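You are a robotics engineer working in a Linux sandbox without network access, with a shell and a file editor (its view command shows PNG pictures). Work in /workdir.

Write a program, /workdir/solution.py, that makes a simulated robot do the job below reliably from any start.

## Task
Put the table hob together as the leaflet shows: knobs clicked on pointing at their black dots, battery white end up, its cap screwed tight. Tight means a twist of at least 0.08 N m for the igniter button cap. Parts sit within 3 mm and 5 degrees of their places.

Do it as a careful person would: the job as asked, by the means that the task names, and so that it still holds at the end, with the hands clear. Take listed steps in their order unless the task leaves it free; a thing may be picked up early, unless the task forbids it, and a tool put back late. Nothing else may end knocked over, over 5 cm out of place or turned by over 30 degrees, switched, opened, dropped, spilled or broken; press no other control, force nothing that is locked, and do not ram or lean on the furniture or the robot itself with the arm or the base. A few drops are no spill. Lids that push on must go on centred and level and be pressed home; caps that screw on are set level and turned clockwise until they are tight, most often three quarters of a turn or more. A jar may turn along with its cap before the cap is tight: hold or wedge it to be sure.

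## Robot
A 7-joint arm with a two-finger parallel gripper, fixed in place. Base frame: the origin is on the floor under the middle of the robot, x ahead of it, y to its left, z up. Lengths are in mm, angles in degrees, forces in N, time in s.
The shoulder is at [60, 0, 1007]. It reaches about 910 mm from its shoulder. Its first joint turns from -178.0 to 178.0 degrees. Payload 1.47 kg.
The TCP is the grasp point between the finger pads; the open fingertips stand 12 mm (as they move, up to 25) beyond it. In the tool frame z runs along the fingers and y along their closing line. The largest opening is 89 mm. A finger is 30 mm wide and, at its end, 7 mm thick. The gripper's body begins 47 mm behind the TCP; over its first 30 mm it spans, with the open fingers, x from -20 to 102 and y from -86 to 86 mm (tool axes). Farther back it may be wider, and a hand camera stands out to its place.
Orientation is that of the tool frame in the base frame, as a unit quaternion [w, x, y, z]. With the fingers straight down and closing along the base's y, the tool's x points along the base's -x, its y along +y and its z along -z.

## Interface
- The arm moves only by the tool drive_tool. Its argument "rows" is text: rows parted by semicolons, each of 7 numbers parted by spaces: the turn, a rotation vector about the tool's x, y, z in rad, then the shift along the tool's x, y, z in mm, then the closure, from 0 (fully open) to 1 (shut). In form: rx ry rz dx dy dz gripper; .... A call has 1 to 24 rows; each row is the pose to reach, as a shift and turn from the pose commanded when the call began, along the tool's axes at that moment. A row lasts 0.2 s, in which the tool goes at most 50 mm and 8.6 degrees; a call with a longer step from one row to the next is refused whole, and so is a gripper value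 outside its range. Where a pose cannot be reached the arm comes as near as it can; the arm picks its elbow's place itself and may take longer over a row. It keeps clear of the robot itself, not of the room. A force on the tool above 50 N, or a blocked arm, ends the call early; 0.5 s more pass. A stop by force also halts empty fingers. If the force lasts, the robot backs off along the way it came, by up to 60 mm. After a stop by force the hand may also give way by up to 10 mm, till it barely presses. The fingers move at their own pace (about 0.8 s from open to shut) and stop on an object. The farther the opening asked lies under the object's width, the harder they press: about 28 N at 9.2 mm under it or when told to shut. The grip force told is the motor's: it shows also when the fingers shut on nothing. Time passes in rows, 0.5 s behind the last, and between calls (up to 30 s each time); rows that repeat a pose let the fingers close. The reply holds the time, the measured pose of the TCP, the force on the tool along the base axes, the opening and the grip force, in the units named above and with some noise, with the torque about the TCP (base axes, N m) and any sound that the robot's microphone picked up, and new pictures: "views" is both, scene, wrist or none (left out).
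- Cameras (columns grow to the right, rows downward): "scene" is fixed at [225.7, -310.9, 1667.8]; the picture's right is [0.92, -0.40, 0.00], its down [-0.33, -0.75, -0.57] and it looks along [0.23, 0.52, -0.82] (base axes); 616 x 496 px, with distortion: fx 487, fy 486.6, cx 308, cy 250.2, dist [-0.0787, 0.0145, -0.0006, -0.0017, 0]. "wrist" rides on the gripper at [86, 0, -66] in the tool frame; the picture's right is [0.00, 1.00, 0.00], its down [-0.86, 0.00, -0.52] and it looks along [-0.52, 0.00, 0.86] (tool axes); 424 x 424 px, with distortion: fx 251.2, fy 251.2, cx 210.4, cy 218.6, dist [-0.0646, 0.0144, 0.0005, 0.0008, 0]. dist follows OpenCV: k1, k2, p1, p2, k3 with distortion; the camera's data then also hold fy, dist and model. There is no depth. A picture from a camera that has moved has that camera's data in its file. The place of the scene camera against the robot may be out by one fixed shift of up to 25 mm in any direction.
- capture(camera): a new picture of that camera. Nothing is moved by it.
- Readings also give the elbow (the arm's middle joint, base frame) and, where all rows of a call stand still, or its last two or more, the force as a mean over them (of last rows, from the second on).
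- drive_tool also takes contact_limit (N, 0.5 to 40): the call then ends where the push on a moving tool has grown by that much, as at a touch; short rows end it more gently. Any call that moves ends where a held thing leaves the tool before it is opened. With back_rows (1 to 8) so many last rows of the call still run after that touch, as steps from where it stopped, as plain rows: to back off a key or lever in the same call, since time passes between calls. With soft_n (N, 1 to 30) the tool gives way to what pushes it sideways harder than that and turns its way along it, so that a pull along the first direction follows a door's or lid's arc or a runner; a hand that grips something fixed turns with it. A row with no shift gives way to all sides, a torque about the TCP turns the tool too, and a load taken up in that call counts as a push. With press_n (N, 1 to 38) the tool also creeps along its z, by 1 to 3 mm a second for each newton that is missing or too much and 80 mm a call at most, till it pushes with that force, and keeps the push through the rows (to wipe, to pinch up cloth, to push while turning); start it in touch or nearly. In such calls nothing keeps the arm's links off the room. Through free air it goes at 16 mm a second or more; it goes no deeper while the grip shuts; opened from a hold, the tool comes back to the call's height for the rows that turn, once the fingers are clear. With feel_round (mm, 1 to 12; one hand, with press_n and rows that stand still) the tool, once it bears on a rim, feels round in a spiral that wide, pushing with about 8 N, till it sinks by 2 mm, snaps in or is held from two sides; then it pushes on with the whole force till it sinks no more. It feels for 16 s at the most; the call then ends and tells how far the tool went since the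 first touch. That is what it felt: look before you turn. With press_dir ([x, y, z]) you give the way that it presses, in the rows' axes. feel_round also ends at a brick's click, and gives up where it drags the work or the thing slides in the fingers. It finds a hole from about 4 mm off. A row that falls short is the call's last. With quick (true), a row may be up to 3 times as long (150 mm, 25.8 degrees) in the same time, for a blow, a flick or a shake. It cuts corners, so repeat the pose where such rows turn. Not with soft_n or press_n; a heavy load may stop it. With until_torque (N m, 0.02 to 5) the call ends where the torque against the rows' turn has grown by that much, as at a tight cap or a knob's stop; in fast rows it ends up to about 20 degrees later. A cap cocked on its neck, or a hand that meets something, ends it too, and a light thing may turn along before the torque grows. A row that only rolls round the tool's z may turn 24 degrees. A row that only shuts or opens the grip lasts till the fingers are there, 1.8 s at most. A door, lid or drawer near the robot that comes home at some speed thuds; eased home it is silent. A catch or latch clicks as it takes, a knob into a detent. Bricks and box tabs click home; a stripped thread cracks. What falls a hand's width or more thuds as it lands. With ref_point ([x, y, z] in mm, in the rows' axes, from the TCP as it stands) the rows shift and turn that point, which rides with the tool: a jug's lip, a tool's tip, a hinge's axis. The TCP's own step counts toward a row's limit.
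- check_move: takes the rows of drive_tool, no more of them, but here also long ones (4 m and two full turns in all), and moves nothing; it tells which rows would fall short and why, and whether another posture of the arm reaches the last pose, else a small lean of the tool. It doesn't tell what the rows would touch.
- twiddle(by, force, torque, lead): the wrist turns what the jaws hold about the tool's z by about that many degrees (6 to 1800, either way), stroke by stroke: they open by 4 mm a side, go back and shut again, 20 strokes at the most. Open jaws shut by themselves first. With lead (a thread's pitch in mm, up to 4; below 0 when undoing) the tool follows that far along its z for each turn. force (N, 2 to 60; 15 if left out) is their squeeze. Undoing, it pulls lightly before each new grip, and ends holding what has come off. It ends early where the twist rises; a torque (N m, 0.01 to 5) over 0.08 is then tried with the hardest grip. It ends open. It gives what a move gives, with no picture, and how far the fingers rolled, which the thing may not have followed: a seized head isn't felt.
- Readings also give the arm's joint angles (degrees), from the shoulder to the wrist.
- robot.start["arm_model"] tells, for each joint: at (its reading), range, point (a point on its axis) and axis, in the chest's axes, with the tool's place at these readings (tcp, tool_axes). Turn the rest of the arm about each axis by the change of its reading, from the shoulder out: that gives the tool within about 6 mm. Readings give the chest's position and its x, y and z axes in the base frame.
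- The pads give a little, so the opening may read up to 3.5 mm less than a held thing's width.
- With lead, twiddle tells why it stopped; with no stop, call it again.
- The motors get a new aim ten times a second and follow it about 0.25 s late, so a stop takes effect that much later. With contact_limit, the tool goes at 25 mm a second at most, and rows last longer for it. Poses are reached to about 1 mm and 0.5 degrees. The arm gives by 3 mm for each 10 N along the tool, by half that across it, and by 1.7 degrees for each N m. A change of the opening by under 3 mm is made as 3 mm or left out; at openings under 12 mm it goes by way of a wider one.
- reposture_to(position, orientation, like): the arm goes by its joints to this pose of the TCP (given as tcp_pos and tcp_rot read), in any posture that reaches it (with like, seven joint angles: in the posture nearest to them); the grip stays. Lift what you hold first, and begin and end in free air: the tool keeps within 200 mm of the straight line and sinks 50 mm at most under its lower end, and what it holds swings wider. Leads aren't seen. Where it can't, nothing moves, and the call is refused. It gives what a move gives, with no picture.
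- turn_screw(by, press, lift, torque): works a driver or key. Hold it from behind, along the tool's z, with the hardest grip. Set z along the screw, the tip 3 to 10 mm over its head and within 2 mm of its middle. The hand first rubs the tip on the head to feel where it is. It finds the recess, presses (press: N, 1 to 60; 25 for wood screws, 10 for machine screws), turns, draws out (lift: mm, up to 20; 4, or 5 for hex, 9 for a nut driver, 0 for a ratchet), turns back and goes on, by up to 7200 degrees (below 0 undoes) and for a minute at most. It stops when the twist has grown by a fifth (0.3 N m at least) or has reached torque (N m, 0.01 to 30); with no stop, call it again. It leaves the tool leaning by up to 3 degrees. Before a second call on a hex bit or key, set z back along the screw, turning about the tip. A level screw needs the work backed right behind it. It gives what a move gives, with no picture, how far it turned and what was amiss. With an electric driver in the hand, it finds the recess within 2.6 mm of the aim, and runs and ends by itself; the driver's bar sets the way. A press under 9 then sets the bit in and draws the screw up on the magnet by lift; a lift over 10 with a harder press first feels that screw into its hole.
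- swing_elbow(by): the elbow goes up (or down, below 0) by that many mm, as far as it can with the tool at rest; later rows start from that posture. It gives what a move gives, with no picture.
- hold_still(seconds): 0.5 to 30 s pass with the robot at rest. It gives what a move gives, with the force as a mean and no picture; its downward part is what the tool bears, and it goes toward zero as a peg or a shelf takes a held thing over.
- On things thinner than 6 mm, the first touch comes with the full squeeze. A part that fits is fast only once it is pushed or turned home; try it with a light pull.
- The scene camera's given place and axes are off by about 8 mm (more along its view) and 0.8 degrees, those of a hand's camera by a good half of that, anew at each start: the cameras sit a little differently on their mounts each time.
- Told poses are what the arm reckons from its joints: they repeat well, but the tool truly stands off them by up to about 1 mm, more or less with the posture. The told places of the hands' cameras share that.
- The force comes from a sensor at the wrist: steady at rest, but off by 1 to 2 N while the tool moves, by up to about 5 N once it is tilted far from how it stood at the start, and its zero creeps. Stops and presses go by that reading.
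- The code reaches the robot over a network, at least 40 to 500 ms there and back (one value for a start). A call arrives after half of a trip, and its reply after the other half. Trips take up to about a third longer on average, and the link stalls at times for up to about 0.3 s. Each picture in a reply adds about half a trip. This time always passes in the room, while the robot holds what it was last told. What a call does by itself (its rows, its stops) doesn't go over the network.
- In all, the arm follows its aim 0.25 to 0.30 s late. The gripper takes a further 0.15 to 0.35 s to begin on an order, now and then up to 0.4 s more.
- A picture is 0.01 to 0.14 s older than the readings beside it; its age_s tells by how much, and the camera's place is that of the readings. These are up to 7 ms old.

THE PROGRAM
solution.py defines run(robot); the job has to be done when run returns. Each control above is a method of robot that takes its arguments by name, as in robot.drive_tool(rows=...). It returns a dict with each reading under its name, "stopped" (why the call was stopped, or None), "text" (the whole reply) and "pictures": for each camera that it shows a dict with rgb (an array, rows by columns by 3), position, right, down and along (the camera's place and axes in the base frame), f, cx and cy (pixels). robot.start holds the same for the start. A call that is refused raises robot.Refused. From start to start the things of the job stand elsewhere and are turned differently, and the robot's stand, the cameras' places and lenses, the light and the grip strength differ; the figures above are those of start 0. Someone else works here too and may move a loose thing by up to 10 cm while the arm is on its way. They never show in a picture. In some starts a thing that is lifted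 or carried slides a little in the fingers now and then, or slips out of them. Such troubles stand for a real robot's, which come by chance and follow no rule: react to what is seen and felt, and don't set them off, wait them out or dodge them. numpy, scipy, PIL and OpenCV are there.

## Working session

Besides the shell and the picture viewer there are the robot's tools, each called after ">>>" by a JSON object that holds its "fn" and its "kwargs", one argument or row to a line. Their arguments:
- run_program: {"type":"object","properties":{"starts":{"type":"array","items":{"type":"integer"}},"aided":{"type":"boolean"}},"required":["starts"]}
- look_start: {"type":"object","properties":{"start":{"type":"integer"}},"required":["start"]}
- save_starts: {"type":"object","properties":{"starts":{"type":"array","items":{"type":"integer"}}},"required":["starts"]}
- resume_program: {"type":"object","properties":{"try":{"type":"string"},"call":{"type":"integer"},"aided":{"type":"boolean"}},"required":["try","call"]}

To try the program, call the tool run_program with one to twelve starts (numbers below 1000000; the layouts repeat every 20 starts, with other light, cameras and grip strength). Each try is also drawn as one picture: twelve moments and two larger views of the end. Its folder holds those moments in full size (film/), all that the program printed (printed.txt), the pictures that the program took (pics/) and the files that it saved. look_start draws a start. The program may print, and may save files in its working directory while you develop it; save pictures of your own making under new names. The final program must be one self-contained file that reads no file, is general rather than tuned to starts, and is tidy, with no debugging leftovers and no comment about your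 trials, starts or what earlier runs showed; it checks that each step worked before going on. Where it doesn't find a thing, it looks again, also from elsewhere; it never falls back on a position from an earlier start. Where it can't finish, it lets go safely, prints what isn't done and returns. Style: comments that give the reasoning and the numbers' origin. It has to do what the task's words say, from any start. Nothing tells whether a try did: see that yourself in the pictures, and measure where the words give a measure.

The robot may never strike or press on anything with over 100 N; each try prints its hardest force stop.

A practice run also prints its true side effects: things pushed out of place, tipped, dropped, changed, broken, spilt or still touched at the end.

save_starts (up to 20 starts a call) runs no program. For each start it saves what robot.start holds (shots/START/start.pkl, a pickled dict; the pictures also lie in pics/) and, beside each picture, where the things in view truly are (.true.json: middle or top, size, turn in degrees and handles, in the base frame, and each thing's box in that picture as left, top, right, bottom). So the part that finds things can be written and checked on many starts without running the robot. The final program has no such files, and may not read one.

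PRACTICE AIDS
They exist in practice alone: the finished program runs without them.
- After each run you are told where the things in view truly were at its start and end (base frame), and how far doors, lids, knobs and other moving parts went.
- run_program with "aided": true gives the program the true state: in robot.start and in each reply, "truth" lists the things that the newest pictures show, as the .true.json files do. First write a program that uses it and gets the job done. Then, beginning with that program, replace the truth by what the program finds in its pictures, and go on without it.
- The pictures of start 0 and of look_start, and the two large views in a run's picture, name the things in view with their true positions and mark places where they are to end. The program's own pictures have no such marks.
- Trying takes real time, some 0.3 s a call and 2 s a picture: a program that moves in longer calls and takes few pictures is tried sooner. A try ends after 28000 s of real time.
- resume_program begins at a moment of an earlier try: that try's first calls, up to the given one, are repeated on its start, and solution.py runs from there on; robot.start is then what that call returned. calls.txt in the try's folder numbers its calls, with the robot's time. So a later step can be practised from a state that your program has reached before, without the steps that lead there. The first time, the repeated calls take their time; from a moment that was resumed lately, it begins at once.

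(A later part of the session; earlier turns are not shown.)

```bash
cd /workdir && cat src/f_parts.py src/g_plan.py
```

```text
# ---------------------------------------------------------------------------------------------
# Finding the loose parts
# ---------------------------------------------------------------------------------------------

def grey_gain(view, hob):
    """Channel gains that take out the colour cast; the bare burners serve as a grey card."""
    tops = np.vstack([ring(20, BURNER_TOP, centre=centre, span=(-50, 230))[:, :3]
                      for centre in (LARGE, SMALL)])
    grey = np.median(sample(view.rgb, view.project(carry(hob, tops))[None])[0], axis=0)
    return (grey.mean() / grey).astype(np.float32)


def colours(view, gain):
    """How far each pixel is PLAIN (without colour), DARK (plain as well), RED or BLUE. Wood and
    enamel, the grounds that parts lie on, are none of these."""
    red, green, blue = np.moveaxis(view.rgb * gain, -1, 0)
    # Balanced wood has a warmth of 0.23 and a redness of 0.1, the enamel -0.1 and -0.13.
    warmth, redness = (red - blue) / (red + blue + 10), (red - green) / (red + green + 10)
    is_red, is_blue = np.interp(redness, (0.2, 0.3), (0, 1)), np.interp(-warmth, (0.2, 0.3), (0, 1))
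    plain = np.interp(warmth, (0.09, 0.17), (1, 0)) * np.interp(redness, (-0.07, -0.04), (0, 1))
    # Black parts reach 0.6 of the ground's brightness where they gleam; bare metal is brighter.
    light = (red + green + blue) / np.percentile((red + green + blue)[plain < 0.5], 60)
    plain *= 1 - is_blue
    dark = plain * np.interp(light, (0.6, 0.9), (1, 0))
    return np.dstack([plain, dark, is_red, is_blue]).astype(np.float32)


class Atlas:
    """A grid of points above a floor, in the hob's frame, with the share of pictures that show
    each colour there. A point inside a part has the part's colour from every side."""

    CELL = 3.0
    LEVELS = np.arange(1.5, 54, 5.0)

    def __init__(self, views, gain, hob, floor, x_range, y_range):
        self.hob, self.floor = hob, floor
        self.points = self.grid(np.arange(*x_range, self.CELL), np.arange(*y_range, self.CELL))
        self.points += floor * UP
        total, self.count = 0, 0
        top = carry(hob, [(*corner, HOB_TOP) for corner in
                          rectangle(-HOB_HALF[0], HOB_HALF[0], -HOB_HALF[1], HOB_HALF[1])])
        top = np.vstack([line(a, b, spacing=20)[:, :3] for a, b in zip(top, np.roll(top, 1, 0))])
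        for view in views:
            mask = view.mask.copy()
            if floor < HOB_TOP:
                cv2.fillPoly(mask, [np.clip(view.project(top), -5000, 5000).astype(np.int32)], 0)
            pixels = view.project(carry(hob, self.points))
            seen = sample(mask, pixels)
            total += sample(colours(view, gain), pixels) * seen[..., None]
            self.count += seen
        self.shares = np.moveaxis(total, -1, 0).copy() / np.maximum(self.count, 1)
        self.filled = np.minimum(self.shares[[PLAIN, RED, BLUE]].sum(0), 1)
        # The cells in which the middle of a part may lie.
        self.open = True

    def grid(self, xs, ys):
        return np.stack(np.meshgrid(self.LEVELS, ys, xs, indexing="ij")[::-1], -1)

    def average(self, values, stencil):
        """The mean of the values under a stencil, for each place of the stencil on the floor."""
        return sum(cv2.filter2D(level, -1, cut.astype(np.float32) / stencil.sum())
                   for level, cut in zip(values, stencil) if cut.any())

    def merit(self, kind, rest):
        """For each place, how well a part in this pose is filled and has bare ground around it."""
        cells = int((max(kind.radius, kind.height / 2) + 12) / self.CELL)
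        offsets = np.arange(-cells, cells + 1) * self.CELL
        points = carry(inverse(rest), self.grid(offsets, offsets))
        distance = np.min([solid.distance(points) for solid in kind.solids], axis=0)
        inside = distance < 0
        around = (distance > 5) & (distance < 10) & inside.any((1, 2))[:, None, None]
        coloured = inside if kind.painted is None else kind.painted.distance(points) < 0
        body = self.average(self.filled, inside) + self.average(self.shares[kind.colour], coloured)
        return body / 2 - self.average(self.filled, around)

    def likely_places(self, kind, rest, count):
        """The best few places for a part in this resting pose, as merits and poses."""
        yaws = (0, 22, 45, 67) if kind is SUPPORT else (0,)
        if 5 < tilt_of(rest) < 175:
            yaws = range(0, 360, 20)
        rests = [upright(yaw=yaw) @ rest for yaw in yaws]
        merits = np.array([self.merit(kind, frame) for frame in rests])
        merit, which = merits.max(0), merits.argmax(0)
        peaks = np.argwhere((merit == ndimage.maximum_filter(merit, 7)) & (merit > 0.1) & self.open)
        peaks = sorted(map(tuple, peaks), key=lambda peak: -merit[peak])[:count]
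        return [(merit[peak], self.hob @ pose((*self.points[0][peak][:2], self.floor))
                 @ rests[which[peak]]) for peak in peaks]

    def bare(self):
        """The cells where bare ground was seen."""
        return (self.count[1] > 0.5) & (self.filled[1] < 0.5)


def best_views(views, kind, frame, count):
    """The pictures that show the most of a part, and largest."""
    def worth(view):
        seen = sample(view.mask, view.project(carry(frame, kind.edges[::3, :3]))[None]).mean()
        return seen / np.linalg.norm(view.camera[:3, 3] - frame[:3, 3])
    return sorted(views, key=worth, reverse=True)[:count]


def shows_turn(views, kind, frame, others):
    """Is there a picture with the part's marks in full view? Half hidden ones mislead a fit."""
    marks = moved_edges(frame, kind.edges[kind.is_mark])
    solids = [*moved_solids(frame, kind.solids), *others]
    return bool(kind.period) and any(
        view.visible(marks, solids).sum() > max(0.8 * view.visible(marks).sum(), 8)
        for view in views)


def find_spin(views, kind, frame, turns, others):
    """The turn about its own axis at which an upright part's marks show best."""
    if not kind.period or toppled(frame):
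        return frame
    return search(views, kind.edges[kind.is_mark], spun(frame, turns), level_shifts(1, 1),
                  kind.solids, others)


def find_turn(views, kind, frame, others):
    """The same out of all turns. The slots in a head's crown have edges like its notch's, but only
    through the notch does the ground's colour show: by 0.07 in warmth or more, elsewhere 0.02."""
    turns = np.arange(0, kind.period, 4)
    if kind in (LARGE_HEAD, SMALL_HEAD):
        circle = np.array([carry(upright(yaw=turn), (0, 4 - kind.radius, 11.5)) for turn in turns])
        circle = moved_edges(frame, np.c_[circle, np.zeros((len(turns), 9))])
        tint, count = np.zeros(len(turns)), 1
        for view in views:
            seen = view.visible(circle, [*moved_solids(frame, kind.solids), *others])
            red, _, blue = sample(view.rgb, view.project(circle[:, :3])[None])[0].T
            warmth = (red - blue) / (red + blue + 10)
            if seen.sum() > 20:
                tint, count = tint + seen * (warmth - np.median(warmth[seen])), count + seen
        tint = np.abs(ndimage.uniform_filter1d(tint / count, 3, mode="wrap"))
        if tint.max() > 0.035:
            frame, turns = frame @ upright(yaw=turns[tint.argmax()]), range(-6, 7, 2)
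    return find_spin(views, kind, frame, turns, others)


def match_near(views, kind, guess, others):
    """The pose of a part that rests as guessed, to within 5 mm and a small turn, and the share
    of its edges found."""
    edges, hiding = kind.edges_at(guess), (kind.solids, others)
    turn = 3 * (60 < tilt_of(guess) < 175 or shows_turn(views, kind, guess, others))
    spread = (3, 3, 0, 0, 0, turn)
    results = [fit(views, edges, guess, spread, *hiding, (3, 2, 1.5))]
    if results[0][1] < 0.85:
        frames = turned(guess, np.arange(-5, 6) * turn if turn else [0])
        frame = search(views, edges, frames, level_shifts(5, 1), *hiding)
        results.append(fit(views, edges, frame, spread, *hiding, (3, 2, 1.5)))
    return max(results, key=lambda result: result[1])


def match_standing(views, kind, guess, others):
    """The same for a part that stands level, with any turn."""
    hiding = (kind.solids, others)
    frame = search(views, kind.edges[~kind.is_mark], [guess], level_shifts(4, 1), *hiding)
    if kind in (LARGE_CAP, SMALL_CAP):
        # Upside down, a cap looks like an upright one that has sunk 5 mm into the ground.
        sunk = fit(views, kind.edges, raised(frame, -2.5), (3, 3, 4, 0, 0, 0), *hiding)[0]
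        if sunk[2, 3] < guess[2, 3] - 2.5:
            frame = upright(*sunk[:2, 3], guess[2, 3]) @ kind.at_rest(*kind.falls[0])
    return match_near(views, kind, find_turn(views, kind, frame, others), others)


def match_fallen(views, kind, guess, others):
    """The same for a part that lies about as guessed, or is propped up on something."""
    hiding = (kind.solids, others)
    if toppled(guess):
        edges, frames = kind.contours, turned(guess, range(-10, 11, 5))
        frame = search(views, edges, frames, level_shifts(6, 1.5), *hiding)
        resting = match_near(views, kind, find_turn(views, kind, frame, others), others)
    else:
        edges, resting = kind.edges[~kind.is_mark], match_standing(views, kind, guess, others)
        leans = [nudged(guess, (0, 0, 0, *lean, 0)) for lean in lattice((-5, 0, 5), (-5, 0, 5))]
        frame = search(views, edges, leans, level_shifts(9, 1.5, range(-4, 13, 2)), *hiding)
    frame = fit(views, edges, frame, (3, 3, 3, 3, 3, 1), *hiding)[0]
    frame = find_turn(views, kind, frame, others)
    propped = fit(views, kind.edges_at(guess), frame, (2, 2, 2, 2, 2, 1), *hiding, (3, 2, 1.5))
    # A freer fit always finds a few edges more; it counts only where it is clearly better.
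    return propped if propped[1] > resting[1] + 0.1 or 5 < tilt_of(guess) < 60 else resting


def match_held(view, kind, grip, others):
    """The tool's pose on a held part, which may have slid, swung or turned between the pads since
    grip was measured, and the share of its edges found."""
    tool, hiding = view.tool, (kind.solids, others)
    guess = tool @ inverse(grip)
    # The two wide parts are held off their middle and sag; the others sit square in the pads.
    lean, turn = 2 if kind.radius > 50 else 0.4, 2 * shows_turn([view], kind, guess, others)
    frame, share = fit([view], kind.edges, guess, (1.5, 1.5, 1, lean, lean, turn), *hiding)
    pads = tool @ pose((0, 0, 18))
    slides = lattice(range(-9, 10), (-1, 0, 1), range(-6, 16)) @ tool[:3, :3].T
    for swings, margin in (((0,), 0.06), ((-4, 4, -8, 8, -13, 13, -19, 19), 0.1)):
        if share < 0.88:
            frames = [pads @ pose(turn=(0, swing, 0)) @ inverse(pads) @ guess for swing in swings]
            slid = search([view], kind.edges, frames, slides, *hiding)
            slid = fit([view], kind.edges, slid, (3, 3, 3, lean, lean, turn), *hiding)
            frame, share = slid if slid[1] > share + margin else (frame, share)
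    if turn:
        marks, spread = kind.edges[kind.is_mark], (0, 0, 0, 0, 0, 2)
        guesses = (frame, find_spin([view], kind, frame, range(-21, 22, 3), others))
        kept, twisted = (fit([view], marks, each, spread, *hiding, (2.5, 1.5)) for each in guesses)
        note("marks", round(kept[1], 2), round(twisted[1], 2), round(difference(frame, kept[0])[5], 1), round(difference(frame, twisted[0])[5], 1))
        frame = twisted[0] if twisted[1] > kept[1] + 0.2 else frame
    return inverse(frame) @ tool, share


# ---------------------------------------------------------------------------------------------
# Choosing how to take hold of a part
# ---------------------------------------------------------------------------------------------

class Hold:
    """Where the fingertips close on a part that lies in the pose rest.

    width: what lies between the pads. opening: how wide they come and go. yaws: the ways that
    the hand may face, best first. leans: the pitches to try, in this order.
    """

    def __init__(self, tips, width, opening, yaws=(0,), leans=(0, 8, 16), roll=0.0, rest=np.eye(4)):
        self.tips, self.width, self.opening = np.array(tips, float), width, opening
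        self.yaws, self.leans, self.roll, self.rest = yaws, leans, roll, rest

    def grip(self, yaw, pitch):
        """The tool's pose in the part's frame. The lower corner of a pitched finger, 15 mm from
        its middle, keeps the tips' level and comes towards their place."""
        sine, cosine = np.sin(np.radians(pitch)), np.cos(np.radians(pitch))
        tips = self.tips + carry(upright(yaw=yaw), (15 * sine * cosine, 0, 15 * abs(sine)))
        tool = tool_pose(tips, yaw, pitch, self.roll * np.cos(np.radians(yaw)))
        return inverse(self.rest) @ tool @ pose((0, 0, -tip_reach(self.width)))


# Heads are taken by the crown, with the fingers at least 55 degrees away from the pin's notch,
# and best with the notch towards the camera.
BESIDE_NOTCH = (107, 73, 125, 55, 90, 116, 64, 270, 253, 287, 235, 305)
HOLDS = {
    # The rim flares by 9.3 degrees; with the pads set along it the dish hangs level.
    DISH: Hold((0, 60.3, 4.5), 4, 18, (0, 180), roll=-9.3),
    LARGE_HEAD: Hold((0, 0, 14.5), 51.4, 66, BESIDE_NOTCH),
    SMALL_HEAD: Hold((0, 0, 14.5), 37.4, 52, BESIDE_NOTCH),
    LARGE_CAP: Hold((0, 0, 2), 58, 70),
    SMALL_CAP: Hold((0, 0, 2), 44, 56),
    # An arm is taken by its flat sides, with the leg in the grip too against swinging.
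    SUPPORT: Hold((39, 39, 30), 6, 24, (45, 225), (0, 10, 20, 30, 38)),
    # The bar's flats set the knob's turn exactly.
    KNOB: Hold((0, 0, 9.5), 14.6, 30, (270, 90)),
    BATTERY: Hold((0, 0, 27), 14, 32),
    IGNITER: Hold((0, 0, 10), 30, 44),
}
# For toppled parts: the height on their axis at which they are widest or balance, and the ways to
# let them go, as a tilt and a height over the table. A part rights itself from a tilt at which
# its middle is still over its foot; one that is upside down may have to be laid on its side first.
# Flat ones can be turned by about 100 degrees before the hand camera would meet the table.
FLIPS = ((70, 0), (70, 8), (70, 16), (76, 16), (76, 26))
RIGHTING = {BATTERY: (31, [(0, 0)]), IGNITER: (17, [(0, 0), (20, 0), (90, 0)]),
            KNOB: (4, [(0, 0), (25, 0), (45, 0), (45, 8), (90, 0), (80, 12)]),
            LARGE_CAP: (9, FLIPS), SMALL_CAP: (9, FLIPS),
            LARGE_HEAD: (11.5, FLIPS), SMALL_HEAD: (11.5, FLIPS)}


class Plan:
    """One carry: the hold, the tool's pose on the part, and the part's poses before and after."""

    def __init__(self, merit, hold, grip, source, target):
        self.merit, self.hold, self.grip = merit, hold, grip
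        self.source, self.target = source, target


def alike(kind, frame):
    """The poses that a part cannot be told apart in."""
    return spun(frame, range(0, 360, kind.period or 15))


def rating(tool, points, solids):
    """How good a tool pose is: mm of room for the hand there and on its way, less small charges
    for a wrist near its end or an arm near full stretch. None if out of reach or without room."""
    if not (in_reach(tool) and in_reach(raised(tool, 90))):
        return None
    placed, is_finger = carry(tool, points), points[:, 2] > -15
    if clearance(placed, solids, 1) < 0.5:
        return None
    # The fingertips are meant to come close to the ground, so their last 8 mm do not count.
    placed[is_finger, 2] = np.maximum(placed[is_finger, 2], placed[is_finger, 2].min() + 8)
    room = clearance(np.vstack([placed, placed[is_finger] + 20 * UP]), solids, 10)
    room = min(room, clearance(wrist_point(tool)[None], solids, LINK_RADIUS + 10) - LINK_RADIUS)
    charges = 2 * (wrist_angle(tool) / 160) ** 4 + max(0, stretch(tool) - 590) / 15
    return room - charges if room > 0.5 else None


def plans_for(holds, sources, targets, solids):
    """Ways to carry a part with one of these holds from one of the sources to one of the targets,
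    best first. A leaning hand is worked out only when the more upright ones do not serve."""
    waiting = []

    def best(places, hold, grip, count):
        points = hand_points(hold.opening)
        rated = [(rating(place @ grip, points, solids), place) for place in places]
        return sorted((entry for entry in rated if entry[0] is not None),
                      key=lambda entry: -entry[0])[:count]

    for lean in holds[0].leans:
        for hold, pitch in product(holds, {lean, -lean}):
            for rank, yaw in enumerate(hold.yaws):
                grip = hold.grip(yaw, pitch)
                starts = best(sources, hold, grip, 4)
                ends = best(targets, hold, grip, 2) if starts else []
                for (a, source), (b, target) in product(starts, ends):
                    merit = min(a, b) + 0.1 * (a + b) - lean / 4 - rank / 2
                    waiting.append(Plan(merit, hold, grip, source, target))
        waiting.sort(key=lambda plan: -plan.merit)
        while waiting and waiting[0].merit > 3 - lean / 4:
            yield waiting.pop(0)
    yield from waiting


def seating_plans(kind, frame, seat, solids):
    if not toppled(frame):
        yield from plans_for([HOLDS[kind]], alike(kind, frame), alike(kind, seat), solids)


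def moving_plans(kind, frame, spots, solids):
    """Ways to bring an upright part that cannot go straight to its seat to one of the free spots.
    For that it may be taken from any side and with more lean; a knob then goes by its disc."""
    hold = Hold((0, 0, 1.5), 38, 50) if kind is KNOB else HOLDS[kind]
    sides = [[yaw] for yaw in range(0, 360, 20)] if kind.period == 360 else [hold.yaws]
    holds = [Hold(hold.tips, hold.width, hold.opening, yaws, (0, 10, 20, 30, 40), hold.roll)
             for yaws in sides]
    # Within 60 degrees of the spots' turn, which is the hob's, the wrist can take it on from there.
    targets = [place for spot in spots for place in turned(spot, range(-60, 61, 30))]
    return plans_for(holds, alike(kind, frame), targets, solids)


def righting_plans(kind, frame, spots, solids):
    """Ways to set a toppled part on one of the free spots: upright if possible, else less tilted
    than it is, else only turned so that the leaning hand can get at it next time."""
    _, tilt, spin = Rotation.from_matrix(frame[:3, :3]).as_euler("ZXZ", degrees=True)
    sources, (waist, goals) = [frame], RIGHTING[kind]
    if tilt > 170:
        # Upside down it can be taken from any side, but a pad on a head's notch has no firm hold.
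        tilt, spin = 179.9, 0
        sources = spun(frame, [turn for turn in range(0, 360, 15)
                               if not kind.period or abs(wrapped(turn, 180)) < 55])
    rest = kind.at_rest(tilt, spin)

    def hold_at(height, aside, width, yaws, leans):
        x, y, z = carry(rest, (0, 0, height))
        return Hold((x + aside, y, max(z - 9, 1.5)), width, width + 15, yaws, leans, rest=rest)

    def places(goal, height=0):
        return [raised(place @ kind.at_rest(goal, spin), height)
                for spot in spots for place in turned(spot, range(0, 360, 20))]

    hold = hold_at(waist, 0, 2 * kind.radius, (90, 270), (0, 25, 32, 40, 47, 54, 58))
    for goal, height in goals:
        if goal < tilt - 20:
            yield from plans_for([hold], sources, places(goal, height), solids)
    # A cylinder that has rolled against something is taken end to end, by the pads' edges.
    holds = [hold_at(waist, 0, 2 * kind.radius, (90, 270), (0, 12, 24, 36))]
    if kind.painted and tilt < 100:
        holds += [hold_at(kind.height / 2, aside, kind.height, (0, 180), ())
                  for aside in (0, -10, 10)]
    targets = [place for place in places(tilt)
               if (rating(place @ hold.grip(270, -50), hand_points(hold.opening), solids) or 0) > 4]
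    yield from plans_for(holds, sources, targets, solids)


def helping_plans(kind, frame, spots, solids):
    if not toppled(frame):
        return moving_plans(kind, frame, spots, solids)
    return righting_plans(kind, frame, spots, solids) if kind in RIGHTING else ()
```

```bash
cd /workdir && cat src/h_bench.py
```

```text
# ---------------------------------------------------------------------------------------------
# What stands on the table, and the hand's ways above it
# ---------------------------------------------------------------------------------------------

class Part:
    def __init__(self, kind, frame):
        self.kind, self.pose, self.seated = kind, frame, False
        self.span = np.hypot(kind.radius, kind.height / 2)

    @property
    def middle(self):
        return carry(self.pose, (0, 0, self.kind.height / 2))

    @property
    def solids(self):
        return moved_solids(self.pose, self.kind.solids)


KIT = {DISH: 2, LARGE_HEAD: 1, SMALL_HEAD: 1, LARGE_CAP: 1, SMALL_CAP: 1, SUPPORT: 2, KNOB: 2,
       BATTERY: 1, IGNITER: 1}
# Camera places (x, y, height, yaw) in the hob's frame. They show the table on three sides of the
# hob at least twice over, and the hob itself from near and far and with the hand turned both ways.
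STATIONS = ((-200, 0, 360, 340), (-200, -170, 360, 0), (30, -190, 300, 0), (20, -30, 250, 0),
            (0, -100, 280, 270), (-20, -30, 250, 180), (-30, -190, 300, 180),
            (220, -170, 360, 180), (250, 0, 360, 190))
TABLE = box((-900, 900), (-400, 400), (-50, 0))
# The TCP's height over the table while the empty hand travels.
CRUISE = 215.0


def headroom(kind):
    """The gap kept under a carried part: it may slide 6 mm in the fingers, or sag by 10 degrees."""
    return 11 + kind.radius / 5


class Bench:
    """The hob, the parts and the obstacles, as the hand camera last showed them."""

    def __init__(self, arm):
        self.arm, self.parts = arm, []
        self.hob = self.gain = self.atlas = None
        self.sides, self.front, self.strangers, self.scenery = (-400.0, 400.0), -300.0, [], []
        # The atlas's cells that showed table, or one of the parts, at the start.
        self.table_cells = True

    def local(self, frame):
        return inverse(self.hob) @ frame

    def hiding(self, part=None):
        """The solids that can hide a part from the camera."""
        return (moved_solids(self.hob, HOB_SOLIDS)
                + [solid for other in self.parts if other is not part for solid in other.solids])

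    def obstacles(self, part):
        """The solids that the hand keeps clear of."""
        return self.hiding(part) + moved_solids(self.hob, [*self.scenery, *self.strangers])

    def station(self, x, y, height, yaw, pitch=-25):
        """A tool pose for a picture from above a place in the hob's frame."""
        point = carry(self.hob, (x, y, 0))
        return drawn_in(camera_over(point, height, yaw_of(self.hob) + yaw, pitch))

    def relax(self):
        """With the upper arm near upright, joints 1 and 3 wind against each other as the arm
        moves, and a leaning hand twists the forearm. They are unwound over the middle of the
        table, where there is room to swing."""
        if np.abs(self.arm.reading["joint angles"][2:5:2]).max() > 50:
            middle = self.station(0, -60, 330, 270, 0)
            # In a wound posture the arm may get only part of the way, which is good enough.
            self.arm.move(*self.route(self.arm.aim, middle, CRUISE + 50))
            self.arm.ease_posture(middle)

    def route(self, start, goal, height):
        """A level way at a height over the table, from above one tool pose to above another. The
        hand turns only where its camera and wrist, which stand out by 200 mm or, when it leans,
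        by up to 310 mm, pass clear of walls and leaflet."""
        ends = [drawn_in(raised(tool, self.hob[2, 3] + height - tool[2, 3]))
                for tool in (start, goal)]
        turning = ends
        # A change of lean by over 15 degrees during the turn could throw the wrist over.
        if np.linalg.norm(start[2, :3] - goal[2, :3]) > np.radians(15):
            turning = [tool_pose(tool[:3, 3], heading(tool)) for tool in ends]
        span = max(200, *(60 + 290 * np.hypot(*tool[:2, 2]) for tool in turning))
        way = []
        for tool in turning:
            x, y = self.local(tool)[:2, 3]
            inward = (np.clip(x, self.sides[0] + span, self.sides[1] - span) - x,
                      min(260 - span - y, 0), 0)
            way.append(drawn_in(shifted(tool, self.hob[:3, :3] @ inward)))
        return [ends[0], *way, ends[1]]

    def fly(self, goal, height):
        self.arm.travel(*self.route(self.arm.aim, goal, height))

    def carrying_route(self, part, grip, width, start, goal):
        """The route for a held part: no higher than it has to be, in case the part slips."""
        points = np.vstack([carry(inverse(grip), part.kind.skin), hand_points(width)[::3]])
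        first, *way = self.route(start, goal, CRUISE)
        swept = np.vstack([carry(tool, points) for tool in self.arm.path(way, first, 15)])
        # Loose parts may have been moved, so one is reckoned with anywhere on the table.
        room = swept[:, 2].min() - self.hob[2, 3] - SUPPORT.height
        for solid in self.hiding(part) + moved_solids(self.hob, self.strangers):
            over = solid.distance(np.c_[swept[:, :2], 0 * swept[:, 2] + solid.frame[2, 3]]) < 10
            room = min(room, swept[over, 2].min(initial=np.inf) - solid.skin(30)[:, 2].max())
        return self.route(start, goal, CRUISE - room + headroom(part.kind))

    def stand_off(self, tool, least, opening):
        """The nearest pose, least mm or more above this one, at which the hand has room to open
        wide for a picture, and how wide. Beside a wall that may be no more than it is now."""
        solids = self.obstacles(None)
        for wide in (FULL_OPENING, (FULL_OPENING + opening) / 2):
            points = carry(tool, hand_points(wide))
            for height in least + np.arange(0, 90, 10):
                if clearance(points + height * UP, solids) > 6:
                    return raised(tool, height), wide
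        return raised(tool, least), opening

    def find_hob(self):
        """Find the hob's colour in the first pictures, or else with the hand camera from above
        several places; then find its edges in a picture from right above it."""
        arm, pictures = self.arm, self.arm.robot.start["pictures"].values()
        self.hob = rough_hob([View(picture) for picture in pictures], TABLE_GUESS)
        for direction in (0, -45, 45, 0):
            if self.hob is None:
                point = carry(upright(yaw=direction), (520, 0, TABLE_GUESS))
                arm.travel(camera_over(point, 450, direction + 180))
                self.hob = rough_hob([arm.look()], TABLE_GUESS)
            if self.hob is not None:
                arm.travel(self.station(0, 10, 420, 270, -CAMERA_TILT))
                if abs(arm.reading["joint angles"][2]) > 30:
                    arm.ease_posture(arm.aim)
                view = arm.look()
                self.hob, share = exact_hob(view, self.hob)
                if share > 0.5:
                    return view
                self.hob = rough_hob([view], TABLE_GUESS)
        raise Trouble("the hob was not found")

    def tour(self, shift=0):
        """Pictures from all stations; a shift gives other viewpoints for a second look."""
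        views = []
        for x, y, height, yaw in STATIONS:
            if yaw == 270:
                self.relax()
            self.arm.travel(self.station(x, y + shift, height, yaw + shift / 3))
            views.append(self.arm.look())
        return views

    def survey(self):
        """Find the hob, measure the camera's mounting on it and find the parts."""
        self.arm.set_opening(FULL_OPENING)
        views = [self.find_hob()]
        for shift in (0, -40):
            views += self.tour(shift)
            self.hob, self.arm.mount, share = calibrate(views, self.hob)
            if share > 0.6:
                self.gain = grey_gain(views[0], self.hob)
                self.find_parts(views)
                return self.map_room()
        raise Trouble("the pictures of the hob do not agree")

    def look_again(self, shift, hints):
        """Find all loose parts anew."""
        self.relax()
        self.fly(self.station(*STATIONS[4]), CRUISE)
        self.arm.set_opening(FULL_OPENING)
        self.find_parts(self.tour(shift), hints)

    def loose(self, kind):
        return [part for part in self.parts if part.kind is kind and not part.seated]

    def missing(self):
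        return [kind for kind, count in KIT.items()
                if sum(part.kind is kind for part in self.parts) < count]

    def find_parts(self, views, hints=()):
        """Replace the loose parts by those that the pictures show. What does not stand on the
        table has fallen: it is looked for where the hints say, on the hob, toppled and tilted."""
        hints = [*hints, *((part.kind, part.pose) for part in self.parts if not part.seated)]
        self.parts = [part for part in self.parts if part.seated]
        self.atlas = Atlas(views, self.gain, self.hob, 0, (-480, 540), (-380, 210))
        self.atlas.open = self.table_cells
        self.claim(views, match_standing, 0.78, [
            (merit, kind, frame) for kind in self.missing()
            for merit, frame in self.atlas.likely_places(kind, np.eye(4), KIT[kind] + 4)])
        if self.missing():
            top = Atlas(views, self.gain, self.hob, HOB_TOP, (-200, 200), (-140, 140))
            guesses = [(0.7, kind, frame) for kind, frame in hints if kind in self.missing()]
            for kind, atlas in product(self.missing(), (self.atlas, top)):
                for rest in ((0, 0), (12, 0), (24, 0), (38, 0), *kind.falls):
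                    places = atlas.likely_places(kind, kind.at_rest(*rest), 12)
                    guesses += [(merit, kind, frame) for merit, frame in places
                                if not self.taken(kind, frame)][:2]
            self.claim(views, match_fallen, 0.55, guesses)

    def claim(self, views, match, least, guesses):
        """Check guesses by their edges, and take the best that are still free."""
        found, hiding = [], self.hiding()
        for merit, kind, frame in guesses:
            frame, share = match(best_views(views, kind, frame, 3), kind, frame, hiding)
            found.append((share + merit / 2, share, kind, frame))
        for _, share, kind, frame in sorted(found, key=lambda entry: -entry[0]):
            if match is match_fallen and kind in self.missing(): note("fallen", kind.name, round(_, 2), round(share, 2), self.local(frame)[:3, 3].round(), round(tilt_of(frame)))
            if share > least and kind in self.missing() and not self.taken(kind, frame):
                self.parts.append(Part(kind, frame))

    def taken(self, kind, frame):
        """Would a part in this pose lie largely within a known one? On the hob, parts of
        different sorts do nest."""
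        points, middle = carry(frame, kind.skin), Part(kind, frame).middle
        return any(np.mean(np.min([solid.distance(points) for solid in part.solids], 0) < 3) > 0.6
                   or np.linalg.norm(part.middle - middle) < 9
                   for part in self.parts if (part.kind is kind or not part.seated)
                   and apart(part.pose, frame) < part.kind.radius + kind.radius + 20)

    def way_to(self, part):
        """How far each of the atlas's cells is from a part."""
        return np.linalg.norm(carry(self.hob, self.atlas.points[0]) - part.middle, axis=-1)

    def map_room(self):
        """The table's ends, the leaflet, and things on the table that belong to some other job."""
        atlas = self.atlas
        places, bare = atlas.points[0], atlas.bare()
        columns = places[0, bare.mean(0) > 0.1, 0]
        self.sides = (columns.min() - atlas.CELL, columns.max() + atlas.CELL)
        self.front = places[bare.mean(1) > 0.3, 0, 1].min()
        strange = atlas.filled[1] > 0.5
        for part in self.parts:
            strange &= self.way_to(part) > part.span + 15
        self.table_cells = ~strange
        strange &= HOB_SOLIDS[0].distance(places) > 6
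        labels, count = ndimage.label(ndimage.binary_opening(strange, np.ones((4, 4))))
        patches = [places[labels == k + 1][:, :2].astype(np.float32) for k in range(count)]
        # Patches of over 45 mm radius are the floor, the wall and papers. Heights are not known.
        self.strangers = [tube(radius + 3, (0, 45), 0, centre)
                          for centre, radius in map(cv2.minEnclosingCircle, patches)
                          if radius < 45 and centre[1] > self.front]
        # The leaflet's white foot lies behind the hob. It is 420 mm wide and leans by 29 degrees.
        white = ndimage.binary_opening(atlas.filled[0] > 0.8, np.ones((2, 8)))
        foot = places[white & (places[..., 1] > HOB_HALF[1] + 5) & (np.abs(places[..., 0]) < 350)]
        low, high = (foot.min(0), foot.max(0)) if len(foot) > 300 else ((-300, 115), (300, 115))
        leaflet = box((low[0] - 8, high[0] + 8), (0, 200), (-100, 330))
        leaflet = leaflet.moved(pose((0, low[1] - 5, 0), (-27, 0, 0)))
        # Its drawings of the parts must not be taken for the parts.
        self.table_cells &= leaflet.distance(places) > 0
        # A wall may stand at either end of the table.
        walls = [box((x, x + np.sign(x) * 200), (-900, 900), (-100, 900)) for x in self.sides]
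        self.scenery = [TABLE, leaflet, *walls]
        note("ROOM", self.sides, len(self.strangers), np.round(low), np.round(high), len(foot))

    def free_spots(self, part):
        """Level poses on bare table with room around them, well within the arm's reach."""
        places = self.atlas.points[0] * (1, 1, 0)
        way = self.way_to(part)
        bare = (self.atlas.bare() | (way < part.span + 6)) & self.table_cells
        room = ndimage.distance_transform_edt(bare) * self.atlas.CELL - part.span
        away = np.linalg.norm((carry(self.hob, places) - SHOULDER)[..., :2], axis=-1)
        merit = np.minimum(room, 50) - np.abs(away - 440) / 12 - way / 30
        # A part that is let go on its edge may roll 40 mm.
        brink = places[..., 1] < self.front + part.span + 40
        merit[(room < 10) | (np.abs(places[..., 0]) > 360) | brink] = -1000
        merit -= np.maximum(self.sides[0] + 150 - places[..., 0], 0)
        spots = []
        while len(spots) < 5 and merit.max() > -500:
            best = places.reshape(-1, 3)[merit.argmax()]
            spots.append(self.hob @ upright(*best))
            merit[np.linalg.norm(places - best, axis=-1) < 70] = -1000
        return spots
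```

```bash
cd /workdir && cat src/i_job.py; cat src/z_dev.py
```

```text
# ---------------------------------------------------------------------------------------------
# The job
# ---------------------------------------------------------------------------------------------

class Step:
    """A part and its place on the hob.

    height: of its foot when it is home. short: how far above that it is let go, pushed or screwed
    on. entry: how far above that again it can first touch. on: the sort of part that centres it.
    """

    def __init__(self, words, kind, centre, height, entry, short=0.0, on=None):
        self.words, self.kind, self.entry, self.short, self.on = words, kind, entry, short, on
        self.seat = upright(*centre, height)


# The leaflet's order. Heights are those of parts that were felt home.
STEPS = (
    Step("left drip dish", DISH, LARGE, HOB_TOP, 25),
    Step("right drip dish", DISH, SMALL, HOB_TOP, 25),
    Step("large burner head", LARGE_HEAD, LARGE, 67.3, 11),
    Step("small burner head", SMALL_HEAD, SMALL, 67.3, 11),
    Step("large burner cap", LARGE_CAP, LARGE, 86.9, 7, on=LARGE_HEAD),
    Step("small burner cap", SMALL_CAP, SMALL, 86.9, 7, on=SMALL_HEAD),
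    Step("left pan support", SUPPORT, LARGE, HOB_TOP, 15, on=DISH),
    Step("right pan support", SUPPORT, SMALL, HOB_TOP, 15, on=DISH),
    Step("left knob", KNOB, STEMS[0], 65, 12, 1.4),
    Step("right knob", KNOB, STEMS[1], 65, 12, 1.4),
    # The fingers stop above the well's rim, and the battery slides down the rest of the well.
    Step("battery", BATTERY, WELL, 39.5, 21, 14),
    Step("igniter button cap", IGNITER, WELL, 65, 19, 6),
)
# A slip, a part that has to be stood up again and one that someone moves each take an attempt.
ATTEMPTS = 10


def misfit_of(kind, frame, seat):
    """How far a part lies from its seat: mm aside, mm too high, degrees of lean and of turn."""
    turn = wrapped(yaw_of(frame) - yaw_of(seat), kind.period) if kind.period else 0.0
    return apart(frame, seat), frame[2, 3] - seat[2, 3], tilt_of(frame), abs(turn)


def is_home(kind, frame, seat):
    """The task allows 3 mm and 5 degrees; the margin is for the camera's own error."""
    aside, high, lean, turn = misfit_of(kind, frame, seat)
    return aside < 2.4 and high < 2.4 and lean < 4 and turn < 4


class Job:
    def __init__(self, robot):
        self.arm = Arm(robot)
        self.bench = Bench(self.arm)
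        # The part in the hand, the plan that it was taken by, and the tool's pose on it.
        self.held = self.plan = self.grip = None
        # The steps that are done, with part and seat; tool poses at which the fingers were blocked.
        self.done, self.blocked = {}, []

    # ----- Taking hold -----

    def choose(self, parts, plans_of):
        """The first part with a plan that the arm can follow from here, and that plan."""
        bench = self.bench
        for part in parts:
            solids = bench.obstacles(part)
            for plan in islice(plans_of(part, solids), 60):
                start, end = plan.source @ plan.grip, plan.target @ plan.grip
                if any(np.abs(difference(start, tool)).max() < 7 for tool in self.blocked):
                    continue
                way = [*bench.route(self.arm.aim, start, CRUISE), start,
                       *bench.carrying_route(part, plan.grip, plan.hold.width, start, end), end]
                if self.arm.can_pass(way, solids):
                    note("plan", round(plan.merit, 1), [(round(wrist_angle(t)), round(tilt_of(t @ FINGERS_DOWN)), round(stretch(t))) for t in (start, end)], round(tilt_of(plan.source)), round(tilt_of(plan.target)))
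                    return part, plan
        return None, None

    def pick(self, part, plan):
        """Measure a part from close by, since someone may have moved it, and grip it."""
        arm, bench, hold = self.arm, self.bench, plan.hold
        self.plan, part.pose, tool = plan, plan.source, plan.source @ plan.grip
        # From 60 mm the part is large in the picture and lies near its middle.
        above, opening = bench.stand_off(tool, 60, hold.opening)
        arm.set_opening(opening)
        bench.fly(tool, max(CRUISE, above[2, 3] - bench.hob[2, 3]))
        arm.travel(above)
        views, hiding = [arm.look()], bench.hiding(part)
        frame, share = match_near(views, part.kind, part.pose, hiding)
        note("look", difference(part.pose, frame).round(1)[[0, 1, 5]], round(share, 2), round(above[2, 3] - tool[2, 3]), round(opening))
        if share < 0.5:
            raise Trouble("it is not where it was seen")
        if part.kind is KNOB:
            better = find_spin(views, KNOB, frame, (0, 180), hiding)
            if better[:3, 0] @ frame[:3, 0] < 0:
                raise Trouble("its stripe points the other way")
        part.pose = plan.source = frame
        tool = frame @ plan.grip
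        arm.set_opening(hold.opening)
        arm.travel(raised(tool, above[2, 3] - tool[2, 3]))
        if arm.move(tool, stride=5, contact_limit=5) and arm.pose[2, 3] > tool[2, 3] + 2:
            self.blocked.append(tool)
            raise Trouble("the fingers met something on their way down")
        arm.set_opening(0)
        note("gripped", arm.opening, round(wrapped(heading(arm.pose) - yaw_of(part.pose))), round(tilt_of(arm.pose @ FINGERS_DOWN)))
        if not self.has_grip() or arm.opening > hold.width + 4:
            raise Trouble(f"the fingers closed to {arm.opening:.0f} mm, not on the part")
        self.held, self.grip = part, inverse(part.pose) @ arm.pose

    def has_grip(self):
        """The pads give, so the opening reads up to 3.5 mm less than a part's width."""
        return self.arm.opening > max(self.plan.hold.width - 4, 1)

    def check_grip(self):
        """Measure how the held part sits in the fingers now; returns the picture."""
        part, view = self.held, self.arm.look()
        if not self.has_grip():
            raise Trouble("it slipped out of the fingers")
        grip, share = match_held(view, part.kind, self.grip, self.bench.hiding(part))
        note("held", difference(view.tool @ inverse(self.grip), view.tool @ inverse(grip)).round(1), round(share, 2))
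        if share > 0.5:
            self.grip = grip
        part.pose = self.arm.pose @ inverse(self.grip)
        return view

    def carry_over(self, target):
        self.arm.travel(*self.bench.carrying_route(self.held, self.grip, self.plan.hold.width,
                                                   self.arm.aim, target @ self.grip))

    # ----- Setting down -----

    def seat_in(self, view, seat):
        """Where a seat lies by the hob's edges in this very picture. Against a part in the same
        picture, the errors of the arm and of the camera drop out."""
        bench = self.bench
        hiding = [solid for part in bench.parts for solid in part.solids]
        hob, share = fit([view], HOB_EDGES, bench.hob, (1, 1, 0, 0, 0, 0.05), HOB_SOLIDS, hiding,
                         (3, 2, 1.5))
        note("hob", difference(bench.hob, hob).round(1)[:2], round(share, 2))
        return hob @ bench.local(seat) if share > 0.55 else seat

    def aim_at(self, seat, height):
        """Hold the part level at a height over its seat; returns the seat as seen from there."""
        arm, seen = self.arm, seat
        for _ in range(3):
            arm.travel(raised(seen @ self.grip, height))
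            seen = self.seat_in(self.check_grip(), seat)
            error = difference(arm.pose, raised(seen @ self.grip, height))
            if np.linalg.norm(error[:3]) < 2 and np.linalg.norm(error[3:]) < 2:
                break
        arm.travel(raised(seen @ self.grip, height))
        return seen

    def lower(self, seat):
        """Go down till the part bears; did it get as low as the seat? A touch on a chamfer stops
        the arm too, so it goes on for as long as it still sinks."""
        arm, goal = self.arm, seat @ self.grip
        for _ in range(4):
            before = arm.pose[2, 3]
            stopped = arm.move(raised(goal, -3), stride=2.5, contact_limit=4)
            note("lower", round(arm.pose[2, 3] - goal[2, 3], 1), arm.reading["ft_force"], bool(stopped))
            if stopped and "left the tool" in stopped:
                raise Trouble("it slipped out of the fingers")
            if arm.pose[2, 3] < goal[2, 3] + 1.2:
                return True
            if not stopped or arm.pose[2, 3] > before - 0.7:
                break
        return False

    def settles(self, seat):
        """Lower the part into its seat. Where it bears early, it may have slid in the fingers."""
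        if self.lower(seat):
            self.held.pose = self.arm.pose @ inverse(self.grip)
            return True
        self.check_grip()
        note("set", np.round(misfit_of(self.held.kind, self.held.pose, seat), 1))
        return is_home(self.held.kind, self.held.pose, seat)

    def insert(self, step, seat):
        """Set the held part into its seat. Where it catches, a small part feels round for it; a
        wide one, which that would lever out of the fingers, is aimed anew."""
        arm, height = self.arm, step.entry + headroom(step.kind)
        for _ in range(3):
            seen = self.aim_at(seat, height)
            if self.settles(seen):
                return
            if step.kind.radius < 50:
                arm.drive([arm.aim] * 3, press_n=8, feel_round=3)
                note("feel", arm.reading["text"][:0], arm.reading["stopped"])
                if self.settles(seen):
                    return
            arm.travel(raised(arm.aim, seen[2, 3] + height - self.held.pose[2, 3]))
        raise Trouble("it does not go into its place")

    def set_down(self, target):
        """Carry the held part to a place outside the seats and let it go there."""
        self.carry_over(target)
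        self.arm.travel(raised(target @ self.grip, 15))
        self.lower(target)
        self.let_go()

    def click_on(self):
        """Push the held knob down its stem, harder each time, till it is heard to snap."""
        for force in (22, 30, 38, None):
            if "snap" in self.arm.heard or "click" in self.arm.heard:
                return
            if force:
                self.arm.move(raised(self.arm.aim, -22), stride=2.5, contact_limit=force)
                note("push", force, self.arm.reading["ft_force"])
        raise Trouble("it does not click on")

    def screw_tight(self, cap, seat):
        """Screw the cap down in strokes of three quarters of a turn, with a light push.

        The thread's pitch is 2 mm and it runs for three turns. Asked for 6 mm under the cap's
        width, the fingers slip at about 0.35 N m, so they cannot strip it.
        """
        arm, foot = self.arm, levelled(cap.pose)
        for _ in range(9):
            arm.set_opening(HOLDS[IGNITER].opening)
            self.held = None
            start = tool_pose(carry(foot, (0, 0, 13 + tip_reach(30))), bearing(foot) + 180 + 135)
            arm.travel(raised(start, arm.aim[2, 3] - start[2, 3]), start)
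            arm.set_opening(24)
            start = arm.aim
            stopped = arm.drive([start @ upright(yaw=11.25 * k) for k in range(1, 25)],
                                press_n=5, until_torque=0.15)
            stroke = (heading(start) - heading(arm.pose) + 10) % 360 - 10
            foot[2, 3] = max(foot[2, 3] - stroke / 180, seat[2, 3])
            note("stroke", round(stroke), round(arm.pose[2, 3] - start[2, 3], 1), arm.reading["wrist_torque"][2], arm.opening, bool(stopped))
            # A stop in the first half of the thread is a cocked cap; the next grip levels it.
            if stopped and foot[2, 3] < seat[2, 3] + 3 and self.twist_holds():
                return
        raise Trouble("it does not get tight")

    def twist_holds(self):
        """After a stop the hand springs back by up to 20 degrees, so turn on in small steps. The
        twist has to stay well over the 0.08 N m asked for; a reading scatters by 0.03 N m."""
        arm, twists = self.arm, []
        for _ in range(15):
            arm.drive([arm.aim @ upright(yaw=2)] * 2)
            twists.append(arm.reading["wrist_torque"][2])
            if sum(twists[-2:]) / 2 > 0.19:
                note("twist", twists)
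                return True
        note("twist", twists)
        # Weak fingers slip before that; the mean of many readings then has to tell.
        return np.mean(twists[-8:]) > 0.11

    def let_go(self):
        """Open just enough, rise till the fingers are clear of everything, and open wide."""
        arm, bench = self.arm, self.bench
        if self.plan and arm.opening < self.plan.hold.opening:
            arm.set_opening(self.plan.hold.opening)
        self.held = None
        least = max(bench.hob[2, 3] + 165 - arm.aim[2, 3], 0)
        above, opening = bench.stand_off(arm.aim, least, arm.opening)
        arm.travel(drawn_in(above))
        arm.set_opening(opening)

    # ----- Checking -----

    def sits_in(self, view, part, seat):
        """Does this picture show the part level in its seat?"""
        kind, hiding = part.kind, self.bench.hiding(part)
        seen = self.seat_in(view, seat)
        guess = upright(*part.pose[:2, 3], seat[2, 3], yaw_of(part.pose))
        turn = 3 * shows_turn([view], kind, guess, hiding)
        frame, share = fit([view], kind.edges, guess, (2, 2, 0.1, 0, 0, turn), kind.solids, hiding)
        note("confirm", np.round(misfit_of(kind, frame, seen), 1)[[0, 3]], round(share, 2), turn)
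        if share < 0.55 or not is_home(kind, frame, seen):
            return False
        part.pose = seat @ inverse(seen) @ frame
        return True

    def seen_in(self, part, seat):
        """Look at a part from above, from several sides if need be; is it in its seat?"""
        bench = self.bench
        for yaw in (290, 200):
            bench.fly(bench.station(*bench.local(seat)[:2, 3], 280, yaw, -15), CRUISE)
            if self.sits_in(self.arm.look(), part, seat):
                return True
        return False

    def review(self):
        """The steps whose parts are no longer seen in their places. The battery is shut in."""
        bench, views = self.bench, []
        for x, yaw in ((-70, 290), (80, 250)):
            bench.fly(bench.station(x, -60, 300, yaw, -15), CRUISE)
            views.append(self.arm.look())

        def in_place(part, seat):
            return (any(self.sits_in(view, part, seat)
                        for view in best_views(views, part.kind, seat, 2))
                    or self.seen_in(part, seat))

        return [step for step, (part, seat) in self.done.items()
                if part.kind is not BATTERY and not in_place(part, seat)]

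    # ----- One step of the leaflet -----

    def seat_of(self, step):
        seat = self.bench.hob @ step.seat
        for part in self.bench.parts:
            if part.seated and part.kind is step.on and apart(part.pose, seat) < 5:
                # Half way there lies within both the play on that part and the task's 3 mm.
                seat[:2, 3] = (seat[:2, 3] + part.pose[:2, 3]) / 2
        return seat

    def attempt(self, step):
        """Returns the part once it is in its seat, or None if it had to be laid better first."""
        arm, bench, kind, seat = self.arm, self.bench, step.kind, self.seat_of(step)
        parts = sorted(bench.loose(kind), key=lambda part: apart(part.pose, seat))
        if not parts:
            raise Trouble("it was not found")
        bench.relax()
        # An earlier attempt may have left it there. The igniter's cap may then have caught its
        # thread and must not be pulled; a knob is put on anew, since only its click tells.
        if kind is IGNITER and is_home(kind, parts[0].pose, raised(seat, step.short)):
            bench.fly(tool_pose(seat[:3, 3], bearing(seat) + 180 + 135), CRUISE)
            return self.finish(parts[0], seat)
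        if kind is not KNOB and is_home(kind, parts[0].pose, seat) and self.seen_in(parts[0], seat):
            return parts[0]
        part, plan = self.choose(parts, lambda part, solids:
                                 seating_plans(kind, part.pose, seat, solids))
        if plan:
            self.pick(part, plan)
            self.carry_over(plan.target)
            arm.heard = ""
            self.insert(step, raised(plan.target, step.short))
            return self.finish(part, plan.target)
        part, plan = self.choose(parts, lambda part, solids:
                                 helping_plans(kind, part.pose, bench.free_spots(part), solids))
        if not plan:
            raise Trouble("the hand cannot take it as it lies")
        self.pick(part, plan)
        self.set_down(plan.target)
        return None

    def finish(self, part, seat):
        """Make a part that was set into its seat fast, let it go and look at it."""
        if part.kind is KNOB:
            self.click_on()
        if part.kind is IGNITER:
            self.screw_tight(part, seat)
        part.pose = raised(part.pose, seat[2, 3] - part.pose[2, 3])
        self.let_go()
        # What has clicked on or got tight is not pulled off again; the last review judges it.
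        if (self.sits_in(self.arm.look(), part, seat) or self.seen_in(part, seat)
                or part.kind in (KNOB, IGNITER)):
            return part
        raise Trouble("it is not seen in its place")

    def get_clear(self):
        """After a trouble: put a held part back where it came from, and lift the open hand."""
        if self.held and self.has_grip():
            try:
                return self.set_down(self.plan.source)
            except Trouble as trouble:
                print(f"While putting it back: {trouble}")
        return self.let_go()

    def complete(self, step, fresh=True):
        """Try a step till it is done. Unless all is as last seen, it begins with a look round."""
        bench = self.bench
        for attempt in range(ATTEMPTS):
            note("STEP", step.words, attempt, self.arm.reading["time_s"])
            try:
                if attempt or not fresh:
                    self.get_clear()
                    bench.look_again(-40 * (attempt % 3 == 2), [(step.kind, self.seat_of(step))])
                part = self.attempt(step)
                if part:
                    part.seated, self.done[step] = True, (part, self.seat_of(step))
                    return True
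            except (Trouble, self.arm.robot.Refused) as trouble:
                print(f"{step.words}: {trouble}")
        self.get_clear()
        return False

    def assemble(self):
        self.bench.survey()
        if all(self.complete(step) for step in STEPS):
            note("STEP review 0 0")
            for step in self.review():
                self.done.pop(step)[0].seated = False
                # The other parts are covered or fast by now; a support can still be set right.
                if step.kind is SUPPORT:
                    self.complete(step, fresh=False)
        self.bench.fly(self.bench.station(0, -60, 330, 270, 0), CRUISE + 50)


def run(robot):
    job = Job(robot)
    try:
        job.assemble()
    except (Trouble, robot.Refused) as trouble:
        print(f"Stopped: {trouble}")
    left = [step.words for step in STEPS if step not in job.done]
    print("Not done: " + ", ".join(left) if left else "The hob is together.")

import pickle
LOG=open('log.txt','w')
def note(*a): print(*a,file=LOG,flush=True)
_print=print
def print(*a,**k):
    _print(*a,**k)
    if 'file' not in k: _print('!!',*a,file=LOG,flush=True)
_look=Arm.look; _n=[0]
def _l(self):
    reply=self.robot.capture(camera="wrist"); picture=reply["pictures"]["wrist"]; _n[0]+=1; tool=self.tool_at(picture)
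    import sys; tag=sys._getframe(1).f_code.co_name
    pickle.dump(dict(pic=picture,w=self.opening,mount=self.mount,tool=tool,before=self.pose),open(f'{_n[0]:03d}_{tag}.pkl','wb'))
    if tag not in('tour',): _print(f'[{_n[0]}]',end=' ',file=LOG)
    return View(picture,self.mount,tool,self.opening)
Arm.look=_l
_fp=Bench.find_parts
def _f(self,views,hints=()):
    _fp(self,views,hints)
    note('PARTS',_n[0],'hob',self.hob[:3,3].round(1),round(yaw_of(self.hob),1),'mount',difference(np.eye(4),self.arm.mount).round(1),'sides',self.sides,'strangers',len(self.strangers),'missing',[k.name for k in self.missing()])
    note('   ',[(p.kind.name[:7],*self.local(p.pose)[:3,3].round().astype(int).tolist(),round(tilt_of(p.pose))) for p in self.parts if not p.seated])
    pickle.dump((self.hob,self.arm.mount,self.gain,[(p.kind.name,p.pose,p.seated) for p in self.parts]),open(f'state{_n[0]:03d}.pk','wb'))
Bench.find_parts=_f

import time as _t, collections as _c
class _Proxy:
    def __init__(s,r): s._r=r; s.start=r.start; s.Refused=r.Refused; s.T=_c.Counter(); s.N=_c.Counter()
    def __getattr__(s,k):
        def f(**a):
            t=_t.time()
            try:
                r=getattr(s._r,k)(**a)
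                if r.get('heard'): note('HEARD',r['heard'],r['time_s'])
                if r.get('stopped') and 'left the tool' in r['stopped']: note('SLIP at',r['tcp_pos'],r['time_s'])
                return r
            finally: s.T[k]+=_t.time()-t; s.N[k]+=1
        return f
_run=run
def run(robot):
    p=_Proxy(robot); t=_t.time(); c=_t.process_time()
    try: _run(p)
    finally: note('WALL',round(_t.time()-t),'cpu',round(_t.process_time()-c),{k:(p.N[k],round(v)) for k,v in p.T.items()},_t.strftime('%H:%M:%S'))

import os as _os, re as _re
_m=_re.search(r'start(\d+)',_os.getcwd()); _S=int(_m.group(1)) if _m else -1
note('CWD',_os.getcwd(),_S)
_rng=np.random.default_rng(abs(_S))
_DROPS={1:[BATTERY,IGNITER,KNOB],2:[DISH,SUPPORT,LARGE_CAP,KNOB],3:[LARGE_HEAD,SMALL_HEAD,SMALL_CAP,IGNITER]}.get(_S//1000,[])[:]
_co=Job.carry_over
def _c2(self,target):
    k=self.held.kind
    if k in _DROPS and self.bench.local(target)[2,3]>30:
        _DROPS.remove(k); arm=self.arm
        way=self.bench.carrying_route(self.held,self.grip,self.plan.hold.width,arm.aim,target@self.grip); P=arm.path(way,arm.aim,40); n=len(arm.path(way[:1],arm.aim,40)); i=min(max(n+int(_rng.integers(-3,3)),1),len(P)-1)
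        P=P[:i+4][:24]; R=arm.rows(P).split('; '); c=1-self.plan.hold.opening/FULL_OPENING
        R=[r if j<i else r.rsplit(' ',1)[0]+f' {c:.3f}' for j,r in enumerate(R)]
        arm.call('drive_tool',rows='; '.join(R)); note('DROP',k.name,i,n); arm.set_opening(0); raise Trouble('forced drop')
    return _co(self,target)
Job.carry_over=_c2

_FLIP={4:[LARGE_HEAD,SMALL_CAP,IGNITER],5:[SMALL_HEAD,LARGE_CAP,KNOB]}.get(_S//1000,[])[:]
_at=Job.attempt
def _a2(self,step):
    k=step.kind
    if k not in _FLIP: return _at(self,step)
    _FLIP.remove(k); bench=self.bench; bench.relax()
    def plans(part,solids):
        spots=bench.free_spots(part); sp=90*(k is KNOB); rest=k.at_rest(0,sp); x,y,z=carry(rest,(0,0,RIGHTING[k][0]))
        hold=Hold((x,y,max(z-9,1.5)),2*k.radius,2*k.radius+15,(90,270),(32,40,47,54,58),rest=rest)
        src=spun(part.pose,[0] if k.period else range(0,360,15))
        for goal,h in ((112,16),(106,16),(104,26)):
            yield from plans_for([hold],src,[raised(p@k.at_rest(goal,sp),h) for s in spots for p in turned(s,range(0,360,20))],solids)
    part,plan=self.choose(bench.loose(k),plans)
    note('DROP flip',k.name,bool(plan))
    if not plan: return _at(self,step)
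    self.pick(part,plan); self.set_down(plan.target)
Job.attempt=_a2
```

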